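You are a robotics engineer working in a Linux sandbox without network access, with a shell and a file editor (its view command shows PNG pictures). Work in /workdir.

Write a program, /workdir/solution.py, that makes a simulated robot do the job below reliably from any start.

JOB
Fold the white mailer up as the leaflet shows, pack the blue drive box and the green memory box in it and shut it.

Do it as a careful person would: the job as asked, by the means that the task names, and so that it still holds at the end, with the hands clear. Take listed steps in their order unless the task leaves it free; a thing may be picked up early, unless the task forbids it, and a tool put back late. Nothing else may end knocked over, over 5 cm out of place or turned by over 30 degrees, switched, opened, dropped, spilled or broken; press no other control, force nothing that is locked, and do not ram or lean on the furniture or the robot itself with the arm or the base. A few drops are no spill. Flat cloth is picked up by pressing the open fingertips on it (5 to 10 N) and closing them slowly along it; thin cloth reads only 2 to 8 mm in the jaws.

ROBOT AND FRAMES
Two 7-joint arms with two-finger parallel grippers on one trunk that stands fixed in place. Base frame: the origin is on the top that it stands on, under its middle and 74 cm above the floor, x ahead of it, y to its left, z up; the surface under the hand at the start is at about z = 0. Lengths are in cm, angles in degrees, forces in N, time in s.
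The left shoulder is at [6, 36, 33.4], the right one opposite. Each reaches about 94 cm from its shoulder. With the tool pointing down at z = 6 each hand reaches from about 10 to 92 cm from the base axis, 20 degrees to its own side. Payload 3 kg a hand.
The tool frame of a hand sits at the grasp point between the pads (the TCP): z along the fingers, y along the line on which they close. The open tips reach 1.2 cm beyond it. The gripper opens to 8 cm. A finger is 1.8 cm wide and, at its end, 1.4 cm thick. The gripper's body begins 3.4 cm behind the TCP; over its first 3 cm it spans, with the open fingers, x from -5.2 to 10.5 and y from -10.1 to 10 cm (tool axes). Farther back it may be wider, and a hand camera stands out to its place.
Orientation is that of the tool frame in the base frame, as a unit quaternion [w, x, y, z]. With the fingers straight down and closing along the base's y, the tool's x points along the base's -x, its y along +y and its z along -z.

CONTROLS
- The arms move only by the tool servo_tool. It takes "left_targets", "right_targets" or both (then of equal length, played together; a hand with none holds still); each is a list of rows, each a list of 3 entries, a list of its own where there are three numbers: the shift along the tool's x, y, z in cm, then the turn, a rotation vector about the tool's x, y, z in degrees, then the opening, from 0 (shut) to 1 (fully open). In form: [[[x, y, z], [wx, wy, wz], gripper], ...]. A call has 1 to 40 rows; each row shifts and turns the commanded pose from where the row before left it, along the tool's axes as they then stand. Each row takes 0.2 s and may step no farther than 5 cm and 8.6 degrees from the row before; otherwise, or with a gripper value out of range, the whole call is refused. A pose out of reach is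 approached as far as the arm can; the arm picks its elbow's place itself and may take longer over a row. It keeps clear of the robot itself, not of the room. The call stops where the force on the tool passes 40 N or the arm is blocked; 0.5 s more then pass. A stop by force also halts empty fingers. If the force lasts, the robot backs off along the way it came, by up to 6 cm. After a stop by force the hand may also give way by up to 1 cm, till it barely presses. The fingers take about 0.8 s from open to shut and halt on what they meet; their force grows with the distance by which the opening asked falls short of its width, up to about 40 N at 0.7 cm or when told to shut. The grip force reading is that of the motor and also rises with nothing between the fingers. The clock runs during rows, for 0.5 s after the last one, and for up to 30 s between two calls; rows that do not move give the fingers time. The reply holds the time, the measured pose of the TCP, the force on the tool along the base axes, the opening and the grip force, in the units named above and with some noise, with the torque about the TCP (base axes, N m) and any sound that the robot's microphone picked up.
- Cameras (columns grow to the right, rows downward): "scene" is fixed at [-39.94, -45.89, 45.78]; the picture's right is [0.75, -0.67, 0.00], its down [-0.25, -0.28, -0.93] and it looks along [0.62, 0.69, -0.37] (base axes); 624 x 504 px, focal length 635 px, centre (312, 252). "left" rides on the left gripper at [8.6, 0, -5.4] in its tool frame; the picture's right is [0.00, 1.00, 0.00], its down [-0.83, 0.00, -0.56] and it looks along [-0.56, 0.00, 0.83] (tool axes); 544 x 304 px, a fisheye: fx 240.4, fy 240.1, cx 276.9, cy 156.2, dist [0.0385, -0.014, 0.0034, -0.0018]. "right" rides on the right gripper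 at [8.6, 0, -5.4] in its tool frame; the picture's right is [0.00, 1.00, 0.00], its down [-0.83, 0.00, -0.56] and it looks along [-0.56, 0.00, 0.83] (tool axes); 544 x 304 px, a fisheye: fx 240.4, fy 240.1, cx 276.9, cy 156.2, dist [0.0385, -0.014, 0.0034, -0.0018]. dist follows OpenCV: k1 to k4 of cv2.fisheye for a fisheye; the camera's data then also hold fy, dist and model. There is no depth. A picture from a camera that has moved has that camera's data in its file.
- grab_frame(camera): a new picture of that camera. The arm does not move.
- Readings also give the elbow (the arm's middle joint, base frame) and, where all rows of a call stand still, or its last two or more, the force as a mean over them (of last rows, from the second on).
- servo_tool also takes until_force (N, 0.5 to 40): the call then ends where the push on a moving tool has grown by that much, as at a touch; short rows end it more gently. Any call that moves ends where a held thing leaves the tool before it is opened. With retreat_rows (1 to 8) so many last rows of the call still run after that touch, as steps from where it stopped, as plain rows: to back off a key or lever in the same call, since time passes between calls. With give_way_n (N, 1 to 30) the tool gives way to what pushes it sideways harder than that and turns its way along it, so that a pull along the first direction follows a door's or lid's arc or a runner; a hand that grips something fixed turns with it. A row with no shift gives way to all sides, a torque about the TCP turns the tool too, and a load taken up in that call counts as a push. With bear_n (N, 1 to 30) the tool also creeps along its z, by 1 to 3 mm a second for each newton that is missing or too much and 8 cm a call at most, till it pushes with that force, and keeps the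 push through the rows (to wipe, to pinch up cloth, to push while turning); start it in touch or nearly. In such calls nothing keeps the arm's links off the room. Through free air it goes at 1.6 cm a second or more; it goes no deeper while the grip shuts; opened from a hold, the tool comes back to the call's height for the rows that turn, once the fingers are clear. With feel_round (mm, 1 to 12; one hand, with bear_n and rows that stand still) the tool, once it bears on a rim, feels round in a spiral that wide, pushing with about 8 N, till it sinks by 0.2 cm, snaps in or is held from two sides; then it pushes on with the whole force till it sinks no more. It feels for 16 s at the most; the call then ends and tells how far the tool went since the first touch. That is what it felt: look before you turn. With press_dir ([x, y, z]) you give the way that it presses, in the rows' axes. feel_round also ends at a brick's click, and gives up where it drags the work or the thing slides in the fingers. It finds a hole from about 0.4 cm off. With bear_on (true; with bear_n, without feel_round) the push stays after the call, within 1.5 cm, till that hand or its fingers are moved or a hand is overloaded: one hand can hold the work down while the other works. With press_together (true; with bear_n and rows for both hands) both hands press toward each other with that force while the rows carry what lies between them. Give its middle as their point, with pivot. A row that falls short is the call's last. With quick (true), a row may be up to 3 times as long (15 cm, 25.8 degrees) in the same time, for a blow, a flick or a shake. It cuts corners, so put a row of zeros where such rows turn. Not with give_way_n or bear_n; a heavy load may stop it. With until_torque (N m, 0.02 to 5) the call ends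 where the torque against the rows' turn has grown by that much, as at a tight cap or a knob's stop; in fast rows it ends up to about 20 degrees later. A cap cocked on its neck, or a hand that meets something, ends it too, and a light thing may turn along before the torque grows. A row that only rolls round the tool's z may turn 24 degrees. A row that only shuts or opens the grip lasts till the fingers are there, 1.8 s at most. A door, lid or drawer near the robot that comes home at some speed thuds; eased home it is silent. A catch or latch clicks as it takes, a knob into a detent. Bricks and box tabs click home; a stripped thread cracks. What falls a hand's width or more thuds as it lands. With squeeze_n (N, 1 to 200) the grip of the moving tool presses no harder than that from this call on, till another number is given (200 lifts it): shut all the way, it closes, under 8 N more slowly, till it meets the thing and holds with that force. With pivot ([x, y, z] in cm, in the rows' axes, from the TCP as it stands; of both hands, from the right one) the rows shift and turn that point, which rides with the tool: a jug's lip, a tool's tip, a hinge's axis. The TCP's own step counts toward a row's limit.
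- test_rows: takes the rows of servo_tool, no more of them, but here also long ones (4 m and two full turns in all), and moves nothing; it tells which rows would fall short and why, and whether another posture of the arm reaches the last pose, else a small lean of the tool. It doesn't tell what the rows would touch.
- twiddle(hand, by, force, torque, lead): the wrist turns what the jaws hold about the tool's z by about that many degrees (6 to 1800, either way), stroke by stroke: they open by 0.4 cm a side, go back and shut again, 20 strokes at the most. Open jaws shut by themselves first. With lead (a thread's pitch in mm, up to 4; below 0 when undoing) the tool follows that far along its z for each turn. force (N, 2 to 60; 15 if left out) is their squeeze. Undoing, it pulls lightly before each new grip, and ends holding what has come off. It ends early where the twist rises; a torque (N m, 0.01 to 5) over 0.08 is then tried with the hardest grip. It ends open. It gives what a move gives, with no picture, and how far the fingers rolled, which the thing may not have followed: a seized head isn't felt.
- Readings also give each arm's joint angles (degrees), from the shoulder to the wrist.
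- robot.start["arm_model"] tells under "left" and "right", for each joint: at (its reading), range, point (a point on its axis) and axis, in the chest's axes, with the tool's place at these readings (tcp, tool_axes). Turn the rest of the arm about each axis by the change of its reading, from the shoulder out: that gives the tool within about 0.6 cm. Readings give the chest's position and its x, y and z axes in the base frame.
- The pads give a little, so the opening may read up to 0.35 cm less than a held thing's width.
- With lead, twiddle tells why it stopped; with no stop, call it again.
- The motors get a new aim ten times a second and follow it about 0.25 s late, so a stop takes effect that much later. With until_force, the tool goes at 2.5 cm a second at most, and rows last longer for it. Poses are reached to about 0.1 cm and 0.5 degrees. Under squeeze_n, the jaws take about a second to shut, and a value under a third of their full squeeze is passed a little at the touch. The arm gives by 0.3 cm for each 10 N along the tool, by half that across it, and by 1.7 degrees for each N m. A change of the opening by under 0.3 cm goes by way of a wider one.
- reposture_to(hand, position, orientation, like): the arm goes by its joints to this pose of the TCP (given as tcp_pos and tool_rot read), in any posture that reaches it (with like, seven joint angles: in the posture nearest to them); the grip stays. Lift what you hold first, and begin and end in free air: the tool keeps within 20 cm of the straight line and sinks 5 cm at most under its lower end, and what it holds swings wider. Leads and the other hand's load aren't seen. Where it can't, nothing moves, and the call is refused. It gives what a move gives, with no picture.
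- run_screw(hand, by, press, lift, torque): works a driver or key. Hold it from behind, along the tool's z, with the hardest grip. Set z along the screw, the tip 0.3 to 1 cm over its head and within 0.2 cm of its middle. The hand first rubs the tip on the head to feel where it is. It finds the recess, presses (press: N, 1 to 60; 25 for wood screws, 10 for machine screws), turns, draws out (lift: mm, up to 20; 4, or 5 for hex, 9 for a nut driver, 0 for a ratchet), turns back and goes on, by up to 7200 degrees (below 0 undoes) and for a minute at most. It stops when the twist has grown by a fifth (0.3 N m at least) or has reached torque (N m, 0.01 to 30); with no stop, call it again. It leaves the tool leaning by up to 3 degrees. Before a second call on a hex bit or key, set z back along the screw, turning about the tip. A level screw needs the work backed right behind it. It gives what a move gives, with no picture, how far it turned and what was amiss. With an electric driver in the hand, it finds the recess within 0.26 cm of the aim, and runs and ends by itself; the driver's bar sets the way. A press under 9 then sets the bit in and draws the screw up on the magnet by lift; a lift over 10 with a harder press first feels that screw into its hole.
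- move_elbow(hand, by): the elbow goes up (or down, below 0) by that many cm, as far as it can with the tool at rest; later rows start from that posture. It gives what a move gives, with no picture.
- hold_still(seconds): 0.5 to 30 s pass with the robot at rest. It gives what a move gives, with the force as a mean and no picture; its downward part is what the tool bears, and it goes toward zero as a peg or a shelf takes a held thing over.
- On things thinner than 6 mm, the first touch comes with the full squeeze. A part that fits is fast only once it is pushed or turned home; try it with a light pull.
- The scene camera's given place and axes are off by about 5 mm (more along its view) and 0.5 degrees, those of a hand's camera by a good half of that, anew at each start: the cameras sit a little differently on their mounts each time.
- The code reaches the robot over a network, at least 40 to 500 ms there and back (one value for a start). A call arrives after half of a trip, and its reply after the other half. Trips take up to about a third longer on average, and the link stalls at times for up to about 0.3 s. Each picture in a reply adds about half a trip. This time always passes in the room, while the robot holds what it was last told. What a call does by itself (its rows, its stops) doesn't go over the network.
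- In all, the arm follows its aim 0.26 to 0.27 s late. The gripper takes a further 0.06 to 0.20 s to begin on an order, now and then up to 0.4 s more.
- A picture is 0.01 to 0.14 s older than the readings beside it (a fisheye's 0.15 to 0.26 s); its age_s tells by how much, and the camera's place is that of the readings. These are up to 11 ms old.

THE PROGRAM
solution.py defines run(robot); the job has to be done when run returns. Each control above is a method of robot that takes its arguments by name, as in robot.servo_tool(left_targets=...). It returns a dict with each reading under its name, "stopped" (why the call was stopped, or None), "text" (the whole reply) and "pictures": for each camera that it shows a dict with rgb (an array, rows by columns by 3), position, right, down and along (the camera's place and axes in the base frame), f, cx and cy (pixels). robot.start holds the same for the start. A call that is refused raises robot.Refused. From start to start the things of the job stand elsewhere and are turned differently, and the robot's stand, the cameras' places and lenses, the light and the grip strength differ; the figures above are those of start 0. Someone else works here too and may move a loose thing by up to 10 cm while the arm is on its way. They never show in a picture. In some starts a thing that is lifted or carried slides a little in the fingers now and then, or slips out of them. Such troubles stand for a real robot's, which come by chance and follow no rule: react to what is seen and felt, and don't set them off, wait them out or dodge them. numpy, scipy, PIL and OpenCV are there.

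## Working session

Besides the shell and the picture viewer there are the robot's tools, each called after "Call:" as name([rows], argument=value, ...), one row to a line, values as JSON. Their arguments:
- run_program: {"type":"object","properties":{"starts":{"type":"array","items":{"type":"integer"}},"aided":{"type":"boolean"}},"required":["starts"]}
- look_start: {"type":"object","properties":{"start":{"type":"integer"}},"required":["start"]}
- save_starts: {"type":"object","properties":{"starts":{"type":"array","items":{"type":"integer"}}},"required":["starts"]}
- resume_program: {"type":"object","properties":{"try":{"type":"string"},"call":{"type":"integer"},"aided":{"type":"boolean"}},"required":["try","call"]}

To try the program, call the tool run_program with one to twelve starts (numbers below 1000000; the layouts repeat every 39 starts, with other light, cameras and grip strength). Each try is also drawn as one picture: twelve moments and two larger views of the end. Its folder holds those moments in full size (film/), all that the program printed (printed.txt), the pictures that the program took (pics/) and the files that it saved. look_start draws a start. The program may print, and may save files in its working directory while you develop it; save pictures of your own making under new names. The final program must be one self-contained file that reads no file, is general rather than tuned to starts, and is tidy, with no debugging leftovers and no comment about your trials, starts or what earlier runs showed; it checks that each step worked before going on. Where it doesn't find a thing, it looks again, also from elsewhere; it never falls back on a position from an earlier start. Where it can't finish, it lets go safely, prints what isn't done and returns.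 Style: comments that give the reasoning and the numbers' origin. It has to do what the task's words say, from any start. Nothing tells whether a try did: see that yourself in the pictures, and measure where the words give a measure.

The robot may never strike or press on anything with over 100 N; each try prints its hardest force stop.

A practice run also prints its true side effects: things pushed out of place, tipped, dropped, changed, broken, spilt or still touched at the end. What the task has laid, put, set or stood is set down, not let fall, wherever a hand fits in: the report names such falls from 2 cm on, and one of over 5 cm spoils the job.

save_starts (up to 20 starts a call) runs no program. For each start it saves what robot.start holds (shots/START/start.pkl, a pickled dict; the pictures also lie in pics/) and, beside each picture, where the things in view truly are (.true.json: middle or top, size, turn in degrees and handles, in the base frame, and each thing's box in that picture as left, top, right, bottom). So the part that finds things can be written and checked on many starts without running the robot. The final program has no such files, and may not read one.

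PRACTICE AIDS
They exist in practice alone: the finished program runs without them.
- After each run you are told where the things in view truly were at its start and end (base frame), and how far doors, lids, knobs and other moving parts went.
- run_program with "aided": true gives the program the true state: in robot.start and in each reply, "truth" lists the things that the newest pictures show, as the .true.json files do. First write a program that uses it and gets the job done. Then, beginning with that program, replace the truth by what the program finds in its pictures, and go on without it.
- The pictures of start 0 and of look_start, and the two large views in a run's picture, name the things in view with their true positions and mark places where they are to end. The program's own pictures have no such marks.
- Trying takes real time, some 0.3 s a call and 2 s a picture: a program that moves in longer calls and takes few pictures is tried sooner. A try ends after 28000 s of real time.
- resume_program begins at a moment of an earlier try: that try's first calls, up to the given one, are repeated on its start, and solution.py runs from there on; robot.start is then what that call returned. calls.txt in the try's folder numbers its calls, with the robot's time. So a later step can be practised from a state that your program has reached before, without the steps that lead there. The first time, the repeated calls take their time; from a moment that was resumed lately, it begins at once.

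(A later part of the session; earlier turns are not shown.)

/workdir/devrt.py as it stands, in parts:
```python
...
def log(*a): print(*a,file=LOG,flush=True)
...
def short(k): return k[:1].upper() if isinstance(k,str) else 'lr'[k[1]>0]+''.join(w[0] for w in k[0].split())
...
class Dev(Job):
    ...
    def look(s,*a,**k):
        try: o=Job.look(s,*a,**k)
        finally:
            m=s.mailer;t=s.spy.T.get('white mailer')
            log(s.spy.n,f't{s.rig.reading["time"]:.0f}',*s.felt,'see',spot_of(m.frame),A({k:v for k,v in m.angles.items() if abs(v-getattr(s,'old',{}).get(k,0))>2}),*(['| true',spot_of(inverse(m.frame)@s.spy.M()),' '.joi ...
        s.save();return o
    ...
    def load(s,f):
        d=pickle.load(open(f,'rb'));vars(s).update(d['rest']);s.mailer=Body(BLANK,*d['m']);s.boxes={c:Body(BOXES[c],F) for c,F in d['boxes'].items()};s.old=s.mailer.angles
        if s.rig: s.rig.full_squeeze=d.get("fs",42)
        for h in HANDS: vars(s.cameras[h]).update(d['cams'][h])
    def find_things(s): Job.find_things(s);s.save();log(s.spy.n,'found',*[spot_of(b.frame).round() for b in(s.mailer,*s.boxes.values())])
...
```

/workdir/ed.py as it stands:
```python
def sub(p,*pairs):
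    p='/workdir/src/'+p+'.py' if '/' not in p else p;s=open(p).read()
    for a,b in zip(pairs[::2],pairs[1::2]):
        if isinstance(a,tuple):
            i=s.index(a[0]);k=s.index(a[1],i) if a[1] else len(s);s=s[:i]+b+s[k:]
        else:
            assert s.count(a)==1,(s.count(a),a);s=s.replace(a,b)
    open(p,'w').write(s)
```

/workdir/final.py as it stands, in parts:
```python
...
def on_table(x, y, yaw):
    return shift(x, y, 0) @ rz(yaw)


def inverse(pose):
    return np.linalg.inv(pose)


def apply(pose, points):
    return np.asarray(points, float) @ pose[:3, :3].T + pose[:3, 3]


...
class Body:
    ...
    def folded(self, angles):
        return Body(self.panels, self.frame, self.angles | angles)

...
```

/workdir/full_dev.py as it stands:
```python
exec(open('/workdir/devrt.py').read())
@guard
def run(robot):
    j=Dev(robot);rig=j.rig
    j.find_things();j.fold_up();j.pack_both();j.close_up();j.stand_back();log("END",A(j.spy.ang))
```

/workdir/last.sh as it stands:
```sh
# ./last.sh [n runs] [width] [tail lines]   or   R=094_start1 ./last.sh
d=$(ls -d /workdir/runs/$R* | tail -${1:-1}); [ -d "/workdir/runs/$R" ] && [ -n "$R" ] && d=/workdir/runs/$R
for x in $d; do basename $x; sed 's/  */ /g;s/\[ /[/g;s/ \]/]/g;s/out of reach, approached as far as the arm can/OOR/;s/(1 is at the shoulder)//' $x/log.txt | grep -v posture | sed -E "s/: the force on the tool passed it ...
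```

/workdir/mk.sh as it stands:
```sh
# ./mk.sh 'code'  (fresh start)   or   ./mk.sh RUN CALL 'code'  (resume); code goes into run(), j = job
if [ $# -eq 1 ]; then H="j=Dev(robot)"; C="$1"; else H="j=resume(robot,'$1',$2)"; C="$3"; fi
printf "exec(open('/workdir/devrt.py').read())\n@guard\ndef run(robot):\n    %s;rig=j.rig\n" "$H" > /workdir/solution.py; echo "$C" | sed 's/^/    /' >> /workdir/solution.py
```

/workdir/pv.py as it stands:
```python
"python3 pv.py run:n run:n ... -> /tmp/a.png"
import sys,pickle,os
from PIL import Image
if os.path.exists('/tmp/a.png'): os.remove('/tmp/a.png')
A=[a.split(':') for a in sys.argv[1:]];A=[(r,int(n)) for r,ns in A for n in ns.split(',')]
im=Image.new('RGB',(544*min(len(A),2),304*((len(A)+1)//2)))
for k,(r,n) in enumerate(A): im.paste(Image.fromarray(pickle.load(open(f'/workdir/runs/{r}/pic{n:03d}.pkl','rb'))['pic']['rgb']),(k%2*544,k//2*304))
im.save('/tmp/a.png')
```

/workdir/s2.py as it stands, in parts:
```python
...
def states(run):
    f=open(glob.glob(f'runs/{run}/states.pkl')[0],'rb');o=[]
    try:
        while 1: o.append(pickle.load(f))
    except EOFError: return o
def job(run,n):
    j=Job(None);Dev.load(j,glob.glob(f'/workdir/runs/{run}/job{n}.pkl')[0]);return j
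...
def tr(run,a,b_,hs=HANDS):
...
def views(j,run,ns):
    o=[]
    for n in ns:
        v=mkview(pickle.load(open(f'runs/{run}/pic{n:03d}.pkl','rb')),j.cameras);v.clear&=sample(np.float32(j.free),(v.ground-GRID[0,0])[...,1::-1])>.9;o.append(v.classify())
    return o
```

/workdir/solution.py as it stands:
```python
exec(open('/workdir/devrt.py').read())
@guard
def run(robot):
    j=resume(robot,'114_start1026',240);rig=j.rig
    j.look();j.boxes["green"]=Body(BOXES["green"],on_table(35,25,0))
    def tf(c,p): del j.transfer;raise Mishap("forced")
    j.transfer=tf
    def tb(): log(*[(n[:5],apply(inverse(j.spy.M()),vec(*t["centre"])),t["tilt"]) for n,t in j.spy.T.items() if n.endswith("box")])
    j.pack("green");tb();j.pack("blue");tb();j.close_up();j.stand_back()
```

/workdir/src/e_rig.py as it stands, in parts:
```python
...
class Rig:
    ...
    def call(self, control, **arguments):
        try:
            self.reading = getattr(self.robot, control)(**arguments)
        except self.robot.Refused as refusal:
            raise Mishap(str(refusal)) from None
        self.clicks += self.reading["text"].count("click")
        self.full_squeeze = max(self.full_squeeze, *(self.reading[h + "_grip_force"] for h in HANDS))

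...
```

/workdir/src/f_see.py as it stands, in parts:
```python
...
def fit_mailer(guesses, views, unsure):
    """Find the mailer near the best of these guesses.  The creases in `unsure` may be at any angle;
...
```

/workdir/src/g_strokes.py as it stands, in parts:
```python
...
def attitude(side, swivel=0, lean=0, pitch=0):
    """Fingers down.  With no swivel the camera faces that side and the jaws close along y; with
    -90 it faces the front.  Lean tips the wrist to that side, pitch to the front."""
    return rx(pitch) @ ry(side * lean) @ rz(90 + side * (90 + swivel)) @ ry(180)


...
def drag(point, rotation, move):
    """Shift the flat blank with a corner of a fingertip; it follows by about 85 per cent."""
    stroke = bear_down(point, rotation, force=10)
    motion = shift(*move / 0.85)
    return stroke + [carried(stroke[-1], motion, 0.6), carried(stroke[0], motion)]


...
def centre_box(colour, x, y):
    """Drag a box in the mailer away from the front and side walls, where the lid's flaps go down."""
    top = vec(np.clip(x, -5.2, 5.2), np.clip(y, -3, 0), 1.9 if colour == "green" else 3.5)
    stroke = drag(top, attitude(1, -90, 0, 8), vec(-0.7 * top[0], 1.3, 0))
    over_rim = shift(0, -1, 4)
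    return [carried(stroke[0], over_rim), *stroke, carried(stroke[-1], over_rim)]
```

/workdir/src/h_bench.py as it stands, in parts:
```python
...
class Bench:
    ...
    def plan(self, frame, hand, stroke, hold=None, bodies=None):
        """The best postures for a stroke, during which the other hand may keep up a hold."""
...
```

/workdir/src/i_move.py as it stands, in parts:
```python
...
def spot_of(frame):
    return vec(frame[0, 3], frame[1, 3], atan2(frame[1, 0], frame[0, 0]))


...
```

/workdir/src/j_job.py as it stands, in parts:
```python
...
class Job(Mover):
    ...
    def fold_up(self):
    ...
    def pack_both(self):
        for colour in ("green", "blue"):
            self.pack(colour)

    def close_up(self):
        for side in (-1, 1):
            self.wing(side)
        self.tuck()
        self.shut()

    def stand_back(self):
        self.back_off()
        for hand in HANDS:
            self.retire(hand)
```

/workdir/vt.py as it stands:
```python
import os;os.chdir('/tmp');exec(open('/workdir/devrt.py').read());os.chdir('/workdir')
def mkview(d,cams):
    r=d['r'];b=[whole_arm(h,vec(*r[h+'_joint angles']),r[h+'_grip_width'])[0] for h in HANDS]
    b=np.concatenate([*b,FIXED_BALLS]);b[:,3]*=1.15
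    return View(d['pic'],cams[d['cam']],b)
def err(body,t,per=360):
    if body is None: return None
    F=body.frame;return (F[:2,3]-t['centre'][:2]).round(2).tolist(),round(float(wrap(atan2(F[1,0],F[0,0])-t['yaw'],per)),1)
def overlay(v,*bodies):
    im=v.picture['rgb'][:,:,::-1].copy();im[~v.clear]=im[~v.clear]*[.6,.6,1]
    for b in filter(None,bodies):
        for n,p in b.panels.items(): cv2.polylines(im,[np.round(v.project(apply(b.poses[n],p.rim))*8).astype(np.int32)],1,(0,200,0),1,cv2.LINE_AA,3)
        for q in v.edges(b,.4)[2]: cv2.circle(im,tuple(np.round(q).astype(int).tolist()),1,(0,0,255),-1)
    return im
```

Call:
resume_program(try="114_start1026", call=240, aided=true)

```text
start 1026: the program ran to its end; ended at 1102 s after 168 calls; force stops 9, the hardest at 53 N; side effects: blue drive box was let fall 2 cm into its place; picture: runs/118_start1026/film.png
truly, at the start (base frame, cm): white mailer middle [20.7, -6.6, 0.2], turned 72.0 degrees; blue drive box middle [27.0, -35.5, 0.8], turned -1.0 degrees; white mailer inside top [20.4, -6.5, 0.3], turned 72.0 degrees; green memory box middle [10.0, 19.1, 0.8], turned 103.0 degrees; white mailer right front ear middle [31.9, 1.1, 0.2], turned to -0.0 degrees (shut 90.0, open 0.0); white mailer right inner wall middle [26.5, 10.8, 0.2], turned to 0.0 degrees (shut 90.0, open 0.0); white mailer right wall top middle [25.5, 7.7, 0.2], turned to 0.0 degrees (shut 90.0, open 0.0); white mailer front wall middle [28.6, -9.2, 0.2], turned to 0.0 degrees (shut 90.0, open 0.0); white mailer right outer wall middle [24.4, 4.6, 0.2], turned to -0.0 degrees (shut 90.0, open 0.0)
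truly, at the end (base frame, cm): white mailer middle [28.6, -9.5, 0.2], turned 61.0 degrees; blue drive box middle [27.2, -10.1, 2.4], turned -104.0 degrees; white mailer inside top [28.3, -9.3, 0.3], turned 61.0 degrees; green memory box middle [30.6, -7.7, 1.1], turned -30.0 degrees; white mailer lid middle [28.5, -9.5, 6.6], turned to 83.2 degrees (shut 90.0, open 0.0); white mailer right wall top middle [32.8, -2.1, 6.1], turned to 89.5 degrees (shut 90.0, open 0.0); white mailer right lid wing middle [32.6, -2.9, 4.5], turned to 90.9 degrees (shut 90.0, open 0.0); white mailer tuck flap middle [33.2, -12.1, 4.6], turned to 93.7 degrees (shut 90.0, open 0.0); white mailer left wall top middle [24.5, -17.0, 6.1], turned to 85.4 degrees (shut 90.0, open 0.0); white mailer back wall middle [24.0, -6.9, 3.1], turned to 90.6 degrees (shut 90.0, open 0.0); white mailer right inner wall middle [32.7, -2.5, 3.2], turned to 89.8 degrees (shut 90.0, open 0.0); white mailer right outer wall middle [33.0, -1.8, 3.1], turned to 89.5 degrees (shut 90.0, open 0.0); white mailer left lid wing middle [25.0, -16.3, 4.5], turned to 91.1 degrees (shut 90.0, open 0.0); white mailer front wall middle [33.6, -12.3, 3.1], turned to 83.9 degrees (shut 90.0, open 0.0); white mailer left inner wall middle [24.6, -16.6, 3.2], turned to 93.9 degrees (shut 90.0, open 0.0); white mailer left outer wall middle [24.3, -17.3, 3.1], turned to 89.5 degrees (shut 90.0, open 0.0)
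truly, parts that move: white mailer right front ear turns from 90 (shut) to 0 (open) degrees: -0 at the start, -0 to 143 on the way, 89.4 at the end; white mailer right inner wall turns from 90 (shut) to 0 (open) degrees: 0 at the start, 0 to 108.3 on the way, 89.8 at the end; white mailer right wall top turns from 90 (shut) to 0 (open) degrees: 0 at the start, 0 to 98.7 on the way, 89.5 at the end; white mailer front wall turns from 90 (shut) to 0 (open) degrees: 0 at the start, 0 to 87.1 on the way, 83.9 at the end; white mailer right outer wall turns from 90 (shut) to 0 (open) degrees: -0 at the start, -0 to 90.5 on the way, 89.5 at the end; white mailer left front ear turns from 90 (shut) to 0 (open) degrees: -0 at the start, -0 to 145.7 on the way, 89.4 at the end; white mailer left inner wall turns from 90 (shut) to 0 (open) degrees: 0 at the start, 0 to 110.2 on the way, 93.9 at the end; white mailer right back ear turns from 90 (shut) to 0 (open) degrees: 0 at the start, 0 to 141.7 on the way, 89.5 at the end
```

```bash
cd /workdir && R=118_start1026 ./last.sh 1 170; python3 -c "
from s2 import *
tr('116_start1026',326,334)"
```

```text
118_start1026
242 t647 see [26.8 5.1 95.3] |
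! 242 packing the green box: forced
244 t652 see [26.8 5.1 95.3] |
 249>> stopped in row 2 (left hand) at 40 N
 251>> stopped in row 4 (left hand) at 40 N
 253>> stopped in row 3 (left hand) at 40 N
 255>> stopped in row 3 (left hand) at 40 N
259 t677 L2.5 see [26.7 4.9 95.5] |
('blue ', array([-56.1, -2.3, 0.8]), 0) ('green', array([2.5, -0.8, 1.1]), 0)
259 <transfer blue R2.7 tilt0 [34. -50. -1.] [27. 5. 96.]
271 t711 R2.7 see [27. 4.9 95.4] |
('blue ', array([-0.8, 1.1, 2.5]), 14) ('green', array([2.4, -0.8, 1.1]), 0)
278 t729 L2.8 see [27.9 9.9 119.3] |
292 t771 R2.1 see [28.2 9.8 119.8] lw91 | true [0. 0.3 0.2]
299 t792 L2.6 see [27.8 -10.1 60.1] |
312 t834 L2.4 see [27.8 -10. 59.9] rw91 |
324 t875 R2.4 see [27.8 -9.8 60.2] T24 | true [-0.3 -0.1 -0.2]
 332>> stopped in row 3 (right hand) at 44 N
! 332 shutting the lid: stopped in row 3 (right hand) at 44 N
343 t934 R1.6 see [28.4 -10.2 60.] L94 T84 | true [-0. 0.7 -0.] T94 L83 lt86 B91
! again 343 shutting the lid
 349>> stopped in row 17 (right hand) at 43 N
! 349 shutting the lid: stopped in row 17 (right hand) at 43 N
359 t976 R1.7 see [28.6 -10.2 60.2] | true [0. 0.7 -0.2] T94 L82 lt86 B91
! again 359 shutting the lid
 366>> stopped in row 18 (right hand) at 51 N
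! 366 shutting the lid: stopped in row 18 (right hand) at 51 N
376 t1018 R1.5 see [28.7 -10. 60.2] | true [0. 0.6 -0.2] T93 L84 lt86 B90
! again 376 shutting the lid
 382>> stopped in row 18 (right hand) at 53 N
! 382 shutting the lid: stopped in row 18 (right hand) at 53 N
392 t1060 R1.7 see [29. -9.9 60.4] | true [0. 0.6 -0.4] T92 L85 lt86 B89 li94
! again 392 shutting the lid
 398>> stopped in row 18 (right hand) at 44 N
! 398 shutting the lid: stopped in row 18 (right hand) at 44 N
408 t1102 R1.9 see [29.2 -9.9 60.5] | true [0.1 0.7 0.5] T94 L83 lt85 B91 li94
CRASH Unfinished('shutting the lid') [('close_up', 266), ('shut', 249), ('fold', 123), ('attempt', 72), ('attempt', 52)]
327 r[-2. 4.2 19.9] F[ 0 0 -1] w8.0/0 
328 l[25.4 2.7 13.7] F[0 0 0] w8.0/0 r[-2. 4.2 19.9] F[-1 0 1] w8.0/0 
329 l[ 8.3 0. 11.1] F[-1 -1 0] w8.0/0 r[-2. 4.2 19.9] F[ 0 -1 0] w8.0/0 
330 l[8.2 0. 7. ] F[ 1 2 21] w7.2/0 r[-2. 4.2 19.9] F[-1 -1 0] w8.0/0 
331 l[8.2 0. 7. ] F[ 1 1 21] w7.2/0 r[-2. -1.4 8.5] F[-1 -4 8] w6.2/2 
332 l[8.2 0. 7.1] F[-1 -1 4] w7.2/0 r[-1.9 -1.4 8.4] F[-1 -3 3] w6.6/0 stopped in row 5 (
333 l[8.1 0. 7.1] F[ 0 -1 5] w8.0/0 r[-1.9 -1.4 8.4] F[ 0 -2 1] w6.3/1 
334 l[8.2 0.1 9. ] F[0 0 0] w8.0/0 r[-1.9 -1.4 8.4] F[ 0 -1 2] w6.3/1 
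```

```bash
cd /workdir && python3 -c "
from s2 import *
tr('118_start1026',244,257)
for r in states('118_start1026'):
    T={t['name']:t for t in r.get('truth',[])}
    if 'white mailer' in T: M=on_table(*T['white mailer']['centre'][:2],T['white mailer']['yaw'])
    if 246<=r['n']<=257:
        print(r['n'],spot_of(M),r['left_wrist_torque'],*[(n[:5],apply(inverse(M),vec(*t['centre'])),t['tilt']) for n,t in T.items() if n.startswith('green')])
"; python3 pv.py 118_start1026:244
```

```text
245 
246 l[ 4.2 -0.7 12.3] F[ 0 -1 0] w3.2/0 
247 l[ 3.3 -1.6 10. ] F[-1 0 0] w3.2/0 
248 l[ 3.3 -0.5 2. ] F[ 4 2 11] w0.3/0 
249 l[ 3.2 -0.5 2. ] F[0 0 0] w0.4/0 stopped in row 2 (
250 l[ 3.2 -0.5 2. ] F[0 0 1] w0.4/0 
251 l[ 2.4 -0.2 2. ] F[0 0 1] w0.4/0 stopped in row 4 (
252 l[ 2.4 -0.2 2. ] F[0 0 0] w0.4/0 
253 l[2. 0.1 2. ] F[0 0 0] w0.4/0 stopped in row 3 (
254 l[2. 0.1 2. ] F[0 0 0] w0.4/0 
255 l[1.3 0.4 2. ] F[0 1 1] w0.4/0 stopped in row 3 (
256 l[1.3 0.4 2. ] F[0 0 0] w0.4/0 
257 l[ 0.8 -0. 10. ] F[ 0 -1 0] w0.4/0 
246 [26.9  5.1 95. ] [-0.01, 0.01, -0.04] ('green', array([ 2.5, -0.8,  1.1]), 0)
247 [26.9  5.1 95. ] [0.02, 0.0, -0.03] ('green', array([ 2.5, -0.8,  1.1]), 0)
248 [26.9  5.1 95. ] [-0.06, -0.09, -0.03] ('green', array([ 2.5, -0.8,  1.1]), 0)
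249 [26.9  5.  95. ] [0.01, 0.0, -0.02] ('green', array([ 2.6, -0.8,  1.1]), 0)
250 [26.9  5.  95. ] [0.03, 0.02, 0.0] ('green', array([ 2.6, -0.8,  1.1]), 0)
251 [26.9  4.9 95. ] [0.0, -0.04, -0.03] ('green', array([ 2.5, -0.8,  1.1]), 0)
252 [26.9  4.9 95. ] [-0.02, -0.02, -0.03] ('green', array([ 2.5, -0.8,  1.1]), 0)
253 [26.8  4.9 95. ] [0.04, -0.02, -0.02] ('green', array([ 2.4, -0.8,  1.1]), 0)
254 [26.8  4.9 95. ] [0.0, 0.02, -0.01] ('green', array([ 2.4, -0.8,  1.1]), 0)
255 [26.8  4.8 95. ] [0.04, 0.01, -0.03] ('green', array([ 2.5, -0.8,  1.1]), 0)
256 [26.8  4.8 95. ] [0.02, 0.0, -0.02] ('green', array([ 2.5, -0.8,  1.1]), 0)
257 [26.8  4.8 95. ] [0.0, 0.02, 0.0] ('green', array([ 2.5, -0.8,  1.1]), 0)
```

```bash
cd /workdir && cat > t3.py <<'E'
from ed import sub
sub('g_strokes',('''def centre_box(''','''    over_rim = '''),'''def centre_box(colour, x, y):
    """Drag a box in the mailer away from the front and side walls, where the lid's flaps go down.
    The hand stays 2.4 cm off the middle, so that the low end of its body dips in beside the far side."""
    side, off = np.copysign(1, x), np.clip(abs(x) + 1.5, 2.4, 5.2)
    top = vec(side * off, np.clip(y, -1.5, 0), 1.9 if colour == "green" else 3.5)
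    stroke = drag(top, attitude(side, -90, -7, 7), vec(0.85 * side * (2.4 - off), 1.3, 0))
''')
sub('f_see','''if mailer.angles[name] > 5]
    else:''','''if mailer.angles[name] > 5]
        loose += ["back"] * int(mailer.angles["lid"] > 15)  # but a hand on the lid may draw that one in
    else:''')
E
python3 t3.py; ./mk.sh 114_start1026 240 'j.look();j.boxes["green"]=Body(BOXES["green"],on_table(35,25,0))
def tf(c,p): del j.transfer;raise Mishap("forced")
j.transfer=tf
def tb(): log(*[(n[:5],apply(inverse(j.spy.M()),vec(*t["centre"])),t["tilt"]) for n,t in j.spy.T.items() if n.endswith("box")])
j.pack("green");tb();j.pack("blue");tb();cut_once("shut_lid",6);j.close_up();j.stand_back()'
```

```text
(no output)
```

Call:
resume_program(try="114_start1026", call=240, aided=true)

```text
start 1026: the program ran to its end; ended at 1087 s after 156 calls; force stops 3, the hardest at 52 N; side effects: none; picture: runs/119_start1026/film.png
truly, at the start (base frame, cm): white mailer middle [20.7, -6.6, 0.2], turned 72.0 degrees; blue drive box middle [27.0, -35.5, 0.8], turned -1.0 degrees; white mailer inside top [20.4, -6.5, 0.3], turned 72.0 degrees; green memory box middle [10.0, 19.1, 0.8], turned 103.0 degrees; white mailer right front ear middle [31.9, 1.1, 0.2], turned to -0.0 degrees (shut 90.0, open 0.0); white mailer right inner wall middle [26.5, 10.8, 0.2], turned to 0.0 degrees (shut 90.0, open 0.0); white mailer right wall top middle [25.5, 7.7, 0.2], turned to 0.0 degrees (shut 90.0, open 0.0); white mailer front wall middle [28.6, -9.2, 0.2], turned to 0.0 degrees (shut 90.0, open 0.0); white mailer right outer wall middle [24.4, 4.6, 0.2], turned to -0.0 degrees (shut 90.0, open 0.0)
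truly, at the end (base frame, cm): white mailer middle [27.1, -9.1, 0.2], turned 54.0 degrees; blue drive box middle [26.2, -8.7, 2.7], turned -105.0 degrees; white mailer inside top [26.8, -8.8, 0.3], turned 54.0 degrees; green memory box middle [27.9, -7.9, 1.1], turned -36.0 degrees; white mailer tuck flap middle [31.0, -11.9, 13.1], turned to 25.1 degrees (shut 90.0, open 0.0); white mailer lid middle [25.6, -8.0, 9.3], turned to 57.9 degrees (shut 90.0, open 0.0); white mailer right lid wing middle [31.2, -2.7, 7.6], turned to 93.2 degrees (shut 90.0, open 0.0); white mailer right wall top middle [32.2, -2.2, 6.1], turned to 89.5 degrees (shut 90.0, open 0.0); white mailer left lid wing middle [22.2, -14.8, 7.6], turned to 94.2 degrees (shut 90.0, open 0.0); white mailer right inner wall middle [31.9, -2.5, 3.2], turned to 89.8 degrees (shut 90.0, open 0.0); white mailer right outer wall middle [32.4, -1.9, 3.1], turned to 89.5 degrees (shut 90.0, open 0.0); white mailer front wall middle [31.7, -12.5, 3.1], turned to 84.0 degrees (shut 90.0, open 0.0); white mailer left wall top middle [22.1, -15.9, 6.1], turned to 84.5 degrees (shut 90.0, open 0.0); white mailer back wall middle [22.5, -5.7, 3.1], turned to 84.1 degrees (shut 90.0, open 0.0); white mailer left inner wall middle [22.3, -15.6, 3.2], turned to 94.7 degrees (shut 90.0, open 0.0)
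truly, parts that move: white mailer right front ear turns from 90 (shut) to 0 (open) degrees: -0 at the start, -0 to 91 on the way, 89.4 at the end; white mailer right inner wall turns from 90 (shut) to 0 (open) degrees: 0 at the start, 0 to 89.9 on the way, 89.8 at the end; white mailer right wall top turns from 90 (shut) to 0 (open) degrees: 0 at the start, 0 to 90.2 on the way, 89.5 at the end; white mailer front wall turns from 90 (shut) to 0 (open) degrees: 0 at the start, 0 to 84 on the way, 84 at the end; white mailer right outer wall turns from 90 (shut) to 0 (open) degrees: -0 at the start, -0 to 90.5 on the way, 89.5 at the end; white mailer tuck flap turns from 90 (shut) to 0 (open) degrees: -0 at the start, -0.1 to 101.7 on the way, 25.1 at the end; white mailer lid turns from 90 (shut) to 0 (open) degrees: -0.5 at the start, -2.4 to 94 on the way, 57.9 at the end; white mailer right lid wing turns from 90 (shut) to 0 (open) degrees: 0.1 at the start, 0.1 to 161.6 on the way, 93.2 at the end
```

```bash
cd /workdir && R=119_start1026 ./last.sh 1 170
```

```text
119_start1026
242 t647 see [26.8 5.1 95.3] |
! 242 packing the green box: forced
244 t652 see [26.8 5.1 95.3] |
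251 t669 L2.6 see [26.6 4.8 95.2] |
('blue ', array([-56. , -2.4, 0.8]), 0) ('green', array([1.4, -0. , 1.1]), 0)
251 <transfer blue R2.7 tilt0 [34. -50. -1.] [27. 5. 95.]
263 t703 R2.7 see [26.9 4.8 95.6] |
('blue ', array([-0.3, 1. , 2.7]), 0) ('green', array([1.4, 0.1, 1.1]), 0)
270 t721 L2.8 see [27.8 9.7 118.1] |
284 t763 R2.1 see [28.2 9.8 118.1] L3 lw94 | L-1
292 t786 L2.6 see [27.9 -9.8 59.7] | L-1
306 t828 L2.6 see [28.1 -9.7 59.5] rw93 | L-1
318 t868 R2.7 see [27.9 -9.5 59.6] T24 | true [-0.3 -0.1 -0.6]
! 325 shutting the lid: forced
336 t917 R1.8 see [30.7 -11.3 64.4] L24 T54 | true [-0.1 0.7 -0.4] L17 lt86 B91
! again 336 shutting the lid
 342>> stopped in row 4 (right hand) at 44 N
! 342 shutting the lid: stopped in row 4 (right hand) at 44 N
352 t957 R2.6 see [30. -10.8 62.7] L43 T59 | true [-0.1 0.6 0.3] L37 lt86 B89
! again 352 shutting the lid
 358>> stopped in row 4 (right hand) at 52 N
! 358 shutting the lid: stopped in row 4 (right hand) at 52 N
368 t996 R1.8 see [29.4 -10.6 61.7] T61 | true [0. 0.4 0.3] L39 lt86 B86 li94
! again 368 shutting the lid
 374>> stopped in row 4 (right hand) at 40 N
383 t1043 R2.2 see [29.9 -10.6 61.5] L62 T33 | true [-0.1 0.8 -0.5] L53 lt85 B91 li94
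! again 383 shutting the lid
396 t1086 R2.4 see [27.3 -9.1 54.] L59 T41 | T25 lt84 li95
CRASH Unfinished('shutting the lid') [('close_up', 266), ('shut', 249), ('fold', 123), ('attempt', 72), ('attempt', 52)]
```

```bash
cd /workdir && cat > t3.py <<'E'
from ed import sub
sub('h_bench','''        self.rest, self.surveys, self.is_cut_short = {}, 0, False
''','''        self.in_stroke = None                    # the hand whose stroke has not come to its end
        self.rest, self.surveys = {}, 0
''','self.is_cut_short = True','self.in_stroke = plan.hand','self.is_cut_short = False','self.in_stroke = None','''        """Let go of whatever is held, and rise clear of it."""
        for hand in HANDS:''','''        """Let go of whatever is held and rise clear of it, the holding hand last."""
        for hand in sorted(HANDS, key=lambda hand: hand != self.in_stroke):''')
sub('j_job','''{"lid": angle, "tuck": 60}''','''{"back": 89, "lid": angle, "tuck": 60}''','''not self.is_cut_short,
                  failures)''','''not self.in_stroke, failures)''','{"lid": 96, "tuck": 84}]','{"back": 87, "lid": 93, "tuck": 84}]' if 0 else '{"lid": 96, "tuck": 84}]')
E
python3 t3.py; grep -n "def shut" -A16 src/j_job.py; cat > t2.py <<'E'
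from s2 import *
run='119_start1026'
for prev,n in ((318,336),(336,352),(352,368),(368,383)):
    j=job(run,prev);V=views(j,run,[n]);d=pickle.load(open(f'runs/{run}/pic{n}.pkl','rb'));t=d['T']['white mailer'];M=on_table(*t['centre'][:2],t['yaw'])
    G=[j.mailer.folded(a) for a in [{'lid':96,'tuck':84},{'lid':0,'tuck':25}]+[{'back':89,'lid':a,'tuck':60} for a in(5,30,55)]]
    m,seen=fit_mailer(G,V,['lid','tuck']);print(n,spot_of(inverse(m.frame)@M),round(seen,2),[(k,round(m.angles[k]),d['ang'][k]) for k in('back','lid','tuck')])
E
python3 t2.py
```

```text
240:    def shut(self):
241-        def tasks(angles):
242-            tuck = self.mailer.at(np.eye(4)).poses["tuck"]
243-            is_open = angles["lid"] < 20 and angles["tuck"] < 50
244-            return [Task(side, square_tuck(side, lean, tuck) * int(is_open) + shut_lid(side, lean),
245-                         hold_side(-side)) for lean in (3, 12) for side in (1, -1)]
246-
247-        # From above, a lid that is ajar by under 10 degrees looks shut; so the stroke counts too.
248-        failures = [self.mailer.angles] + [{"back": 89, "lid": angle, "tuck": 60} for angle in (5, 30, 55)]
249-        self.fold("shutting the lid", tasks, [{"lid": 50}, {"lid": 96, "tuck": 84}], FOR_LID,
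250-                  lambda angles: angles["lid"] > 88 and angles["tuck"] > 60 and not self.in_stroke, failures)
251-
252-    def find_things(self):
253-        for hand in HANDS:
254-            self.rig.nudge(hand, (0, 0, 10), 4)
255-        self.attempt("finding the things", self.get_acquainted, lambda: self.free is not None, lambda: None)
256-
336 [-0.1 -0.3 -0.5] 1.0 [('back', 94, 91.3), ('lid', 15, 17.0), ('tuck', 59, 57.3)]
352 [-0.1  0.   0.2] 0.99 [('back', 90, 89.1), ('lid', 37, 37.3), ('tuck', 62, 57.8)]
368 [ 0.  -0.2  0.3] 0.99 [('back', 89, 86.5), ('lid', 37, 39.4), ('tuck', 62, 57.8)]
383 [-0.1  0.1 -0.6] 0.99 [('back', 90, 91.3), ('lid', 55, 52.8), ('tuck', 35, 30.0)]
```

```bash
cd /workdir && ./mk.sh 119_start1026 318 'j.look()
cut_once("shut_lid",6);j.shut();j.stand_back()'
```

```text
(no output)
```

Call:
resume_program(try="119_start1026", call=318, aided=true)

```text
start 1026: the program ran to its end; ended at 969 s after 35 calls; force stops 0; side effects: none; picture: runs/120_start1026/film.png
truly, at the start (base frame, cm): white mailer middle [20.7, -6.6, 0.2], turned 72.0 degrees; blue drive box middle [27.0, -35.5, 0.8], turned -1.0 degrees; white mailer inside top [20.4, -6.5, 0.3], turned 72.0 degrees; green memory box middle [10.0, 19.1, 0.8], turned 103.0 degrees; white mailer right front ear middle [31.9, 1.1, 0.2], turned to -0.0 degrees (shut 90.0, open 0.0); white mailer right inner wall middle [26.5, 10.8, 0.2], turned to 0.0 degrees (shut 90.0, open 0.0); white mailer right wall top middle [25.5, 7.7, 0.2], turned to 0.0 degrees (shut 90.0, open 0.0); white mailer front wall middle [28.6, -9.2, 0.2], turned to 0.0 degrees (shut 90.0, open 0.0); white mailer right outer wall middle [24.4, 4.6, 0.2], turned to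 -0.0 degrees (shut 90.0, open 0.0)
truly, at the end (base frame, cm): white mailer middle [27.9, -9.8, 0.2], turned 60.0 degrees; green memory box middle [28.5, -8.6, 1.1], turned -31.0 degrees; white mailer left wall top middle [23.6, -17.2, 6.1], turned to 86.1 degrees (shut 90.0, open 0.0); white mailer left front ear middle [26.5, -18.9, 3.2], turned to 89.4 degrees (shut 90.0, open 0.0); white mailer left lid wing middle [24.1, -16.4, 4.0], turned to 94.3 degrees (shut 90.0, open 0.0); white mailer left outer wall middle [23.4, -17.5, 3.1], turned to 89.5 degrees (shut 90.0, open 0.0); white mailer left inner wall middle [23.8, -16.8, 3.2], turned to 93.2 degrees (shut 90.0, open 0.0)
truly, parts that move: white mailer right front ear turns from 90 (shut) to 0 (open) degrees: -0 at the start, -0 to 91 on the way, 89.4 at the end; white mailer right inner wall turns from 90 (shut) to 0 (open) degrees: 0 at the start, 0 to 89.9 on the way, 89.7 at the end; white mailer right wall top turns from 90 (shut) to 0 (open) degrees: 0 at the start, 0 to 89.6 on the way, 89.6 at the end; white mailer front wall turns from 90 (shut) to 0 (open) degrees: 0 at the start, 0 to 84 on the way, 84 at the end; white mailer right outer wall turns from 90 (shut) to 0 (open) degrees: -0 at the start, -0 to 90.4 on the way, 89.5 at the end; white mailer tuck flap turns from 90 (shut) to 0 (open) degrees: -0 at the start, -0.1 to 113 on the way, 90.7 at the end; white mailer lid turns from 90 (shut) to 0 (open) degrees: -0.5 at the start, -2.4 to 88.2 on the way, 88.2 at the end; white mailer right lid wing turns from 90 (shut) to 0 (open) degrees: 0.1 at the start, 0.1 to 161.6 on the way, 93.1 at the end
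```

```bash
cd /workdir && R=120_start1026 ./last.sh 1 170; cp full_dev.py solution.py; cat brief.sh
```

```text
120_start1026
320 t870 see [27.9 -9.5 59.6] | true [-0.3 -0.1 -0.6]
! 327 shutting the lid: forced
338 t919 R1.8 see [27.8 -9.7 59.7] B92 L16 T51 | T57 lt86
! again 338 shutting the lid
351 t963 R1.9 see [27.9 -9.6 59.7] L99 T84 | T91 L88 lt86
./last.sh ${1:-4} ${2:-110} | grep -E '^[0-9]+_start|^!|stopped|REFUSED|CRASH|END|OOR|thud' | sed 's/; the commanded.*//;s/stopped in row [0-9]* //;s/ hand//' | uniq
```

```bash
cd /workdir && cat full_dev.py && cat > full_dev.py <<'E'
exec(open('/workdir/devrt.py').read())
@guard
def run(robot):
    j=Dev(robot)
    j.find_things();j.fold_up();j.pack_both();j.close_up()
    a=dict(j.spy.ang);j.rig.call('hold_still',seconds=20);j.look();b=j.spy.ang
    if a: log('END',*[f'{short(k)}{a[k]:.0f}>{b[k]:.0f}' for k in('back','lid','tuck')],*[f'{short(k)}{b[k]:.0f}' for k in(('top',1),('top',-1))])
    j.stand_back()
E
cp full_dev.py solution.py
```

```text
exec(open('/workdir/devrt.py').read())
@guard
def run(robot):
    j=Dev(robot);rig=j.rig
    j.find_things();j.fold_up();j.pack_both();j.close_up();j.stand_back();log("END",A(j.spy.ang))
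```

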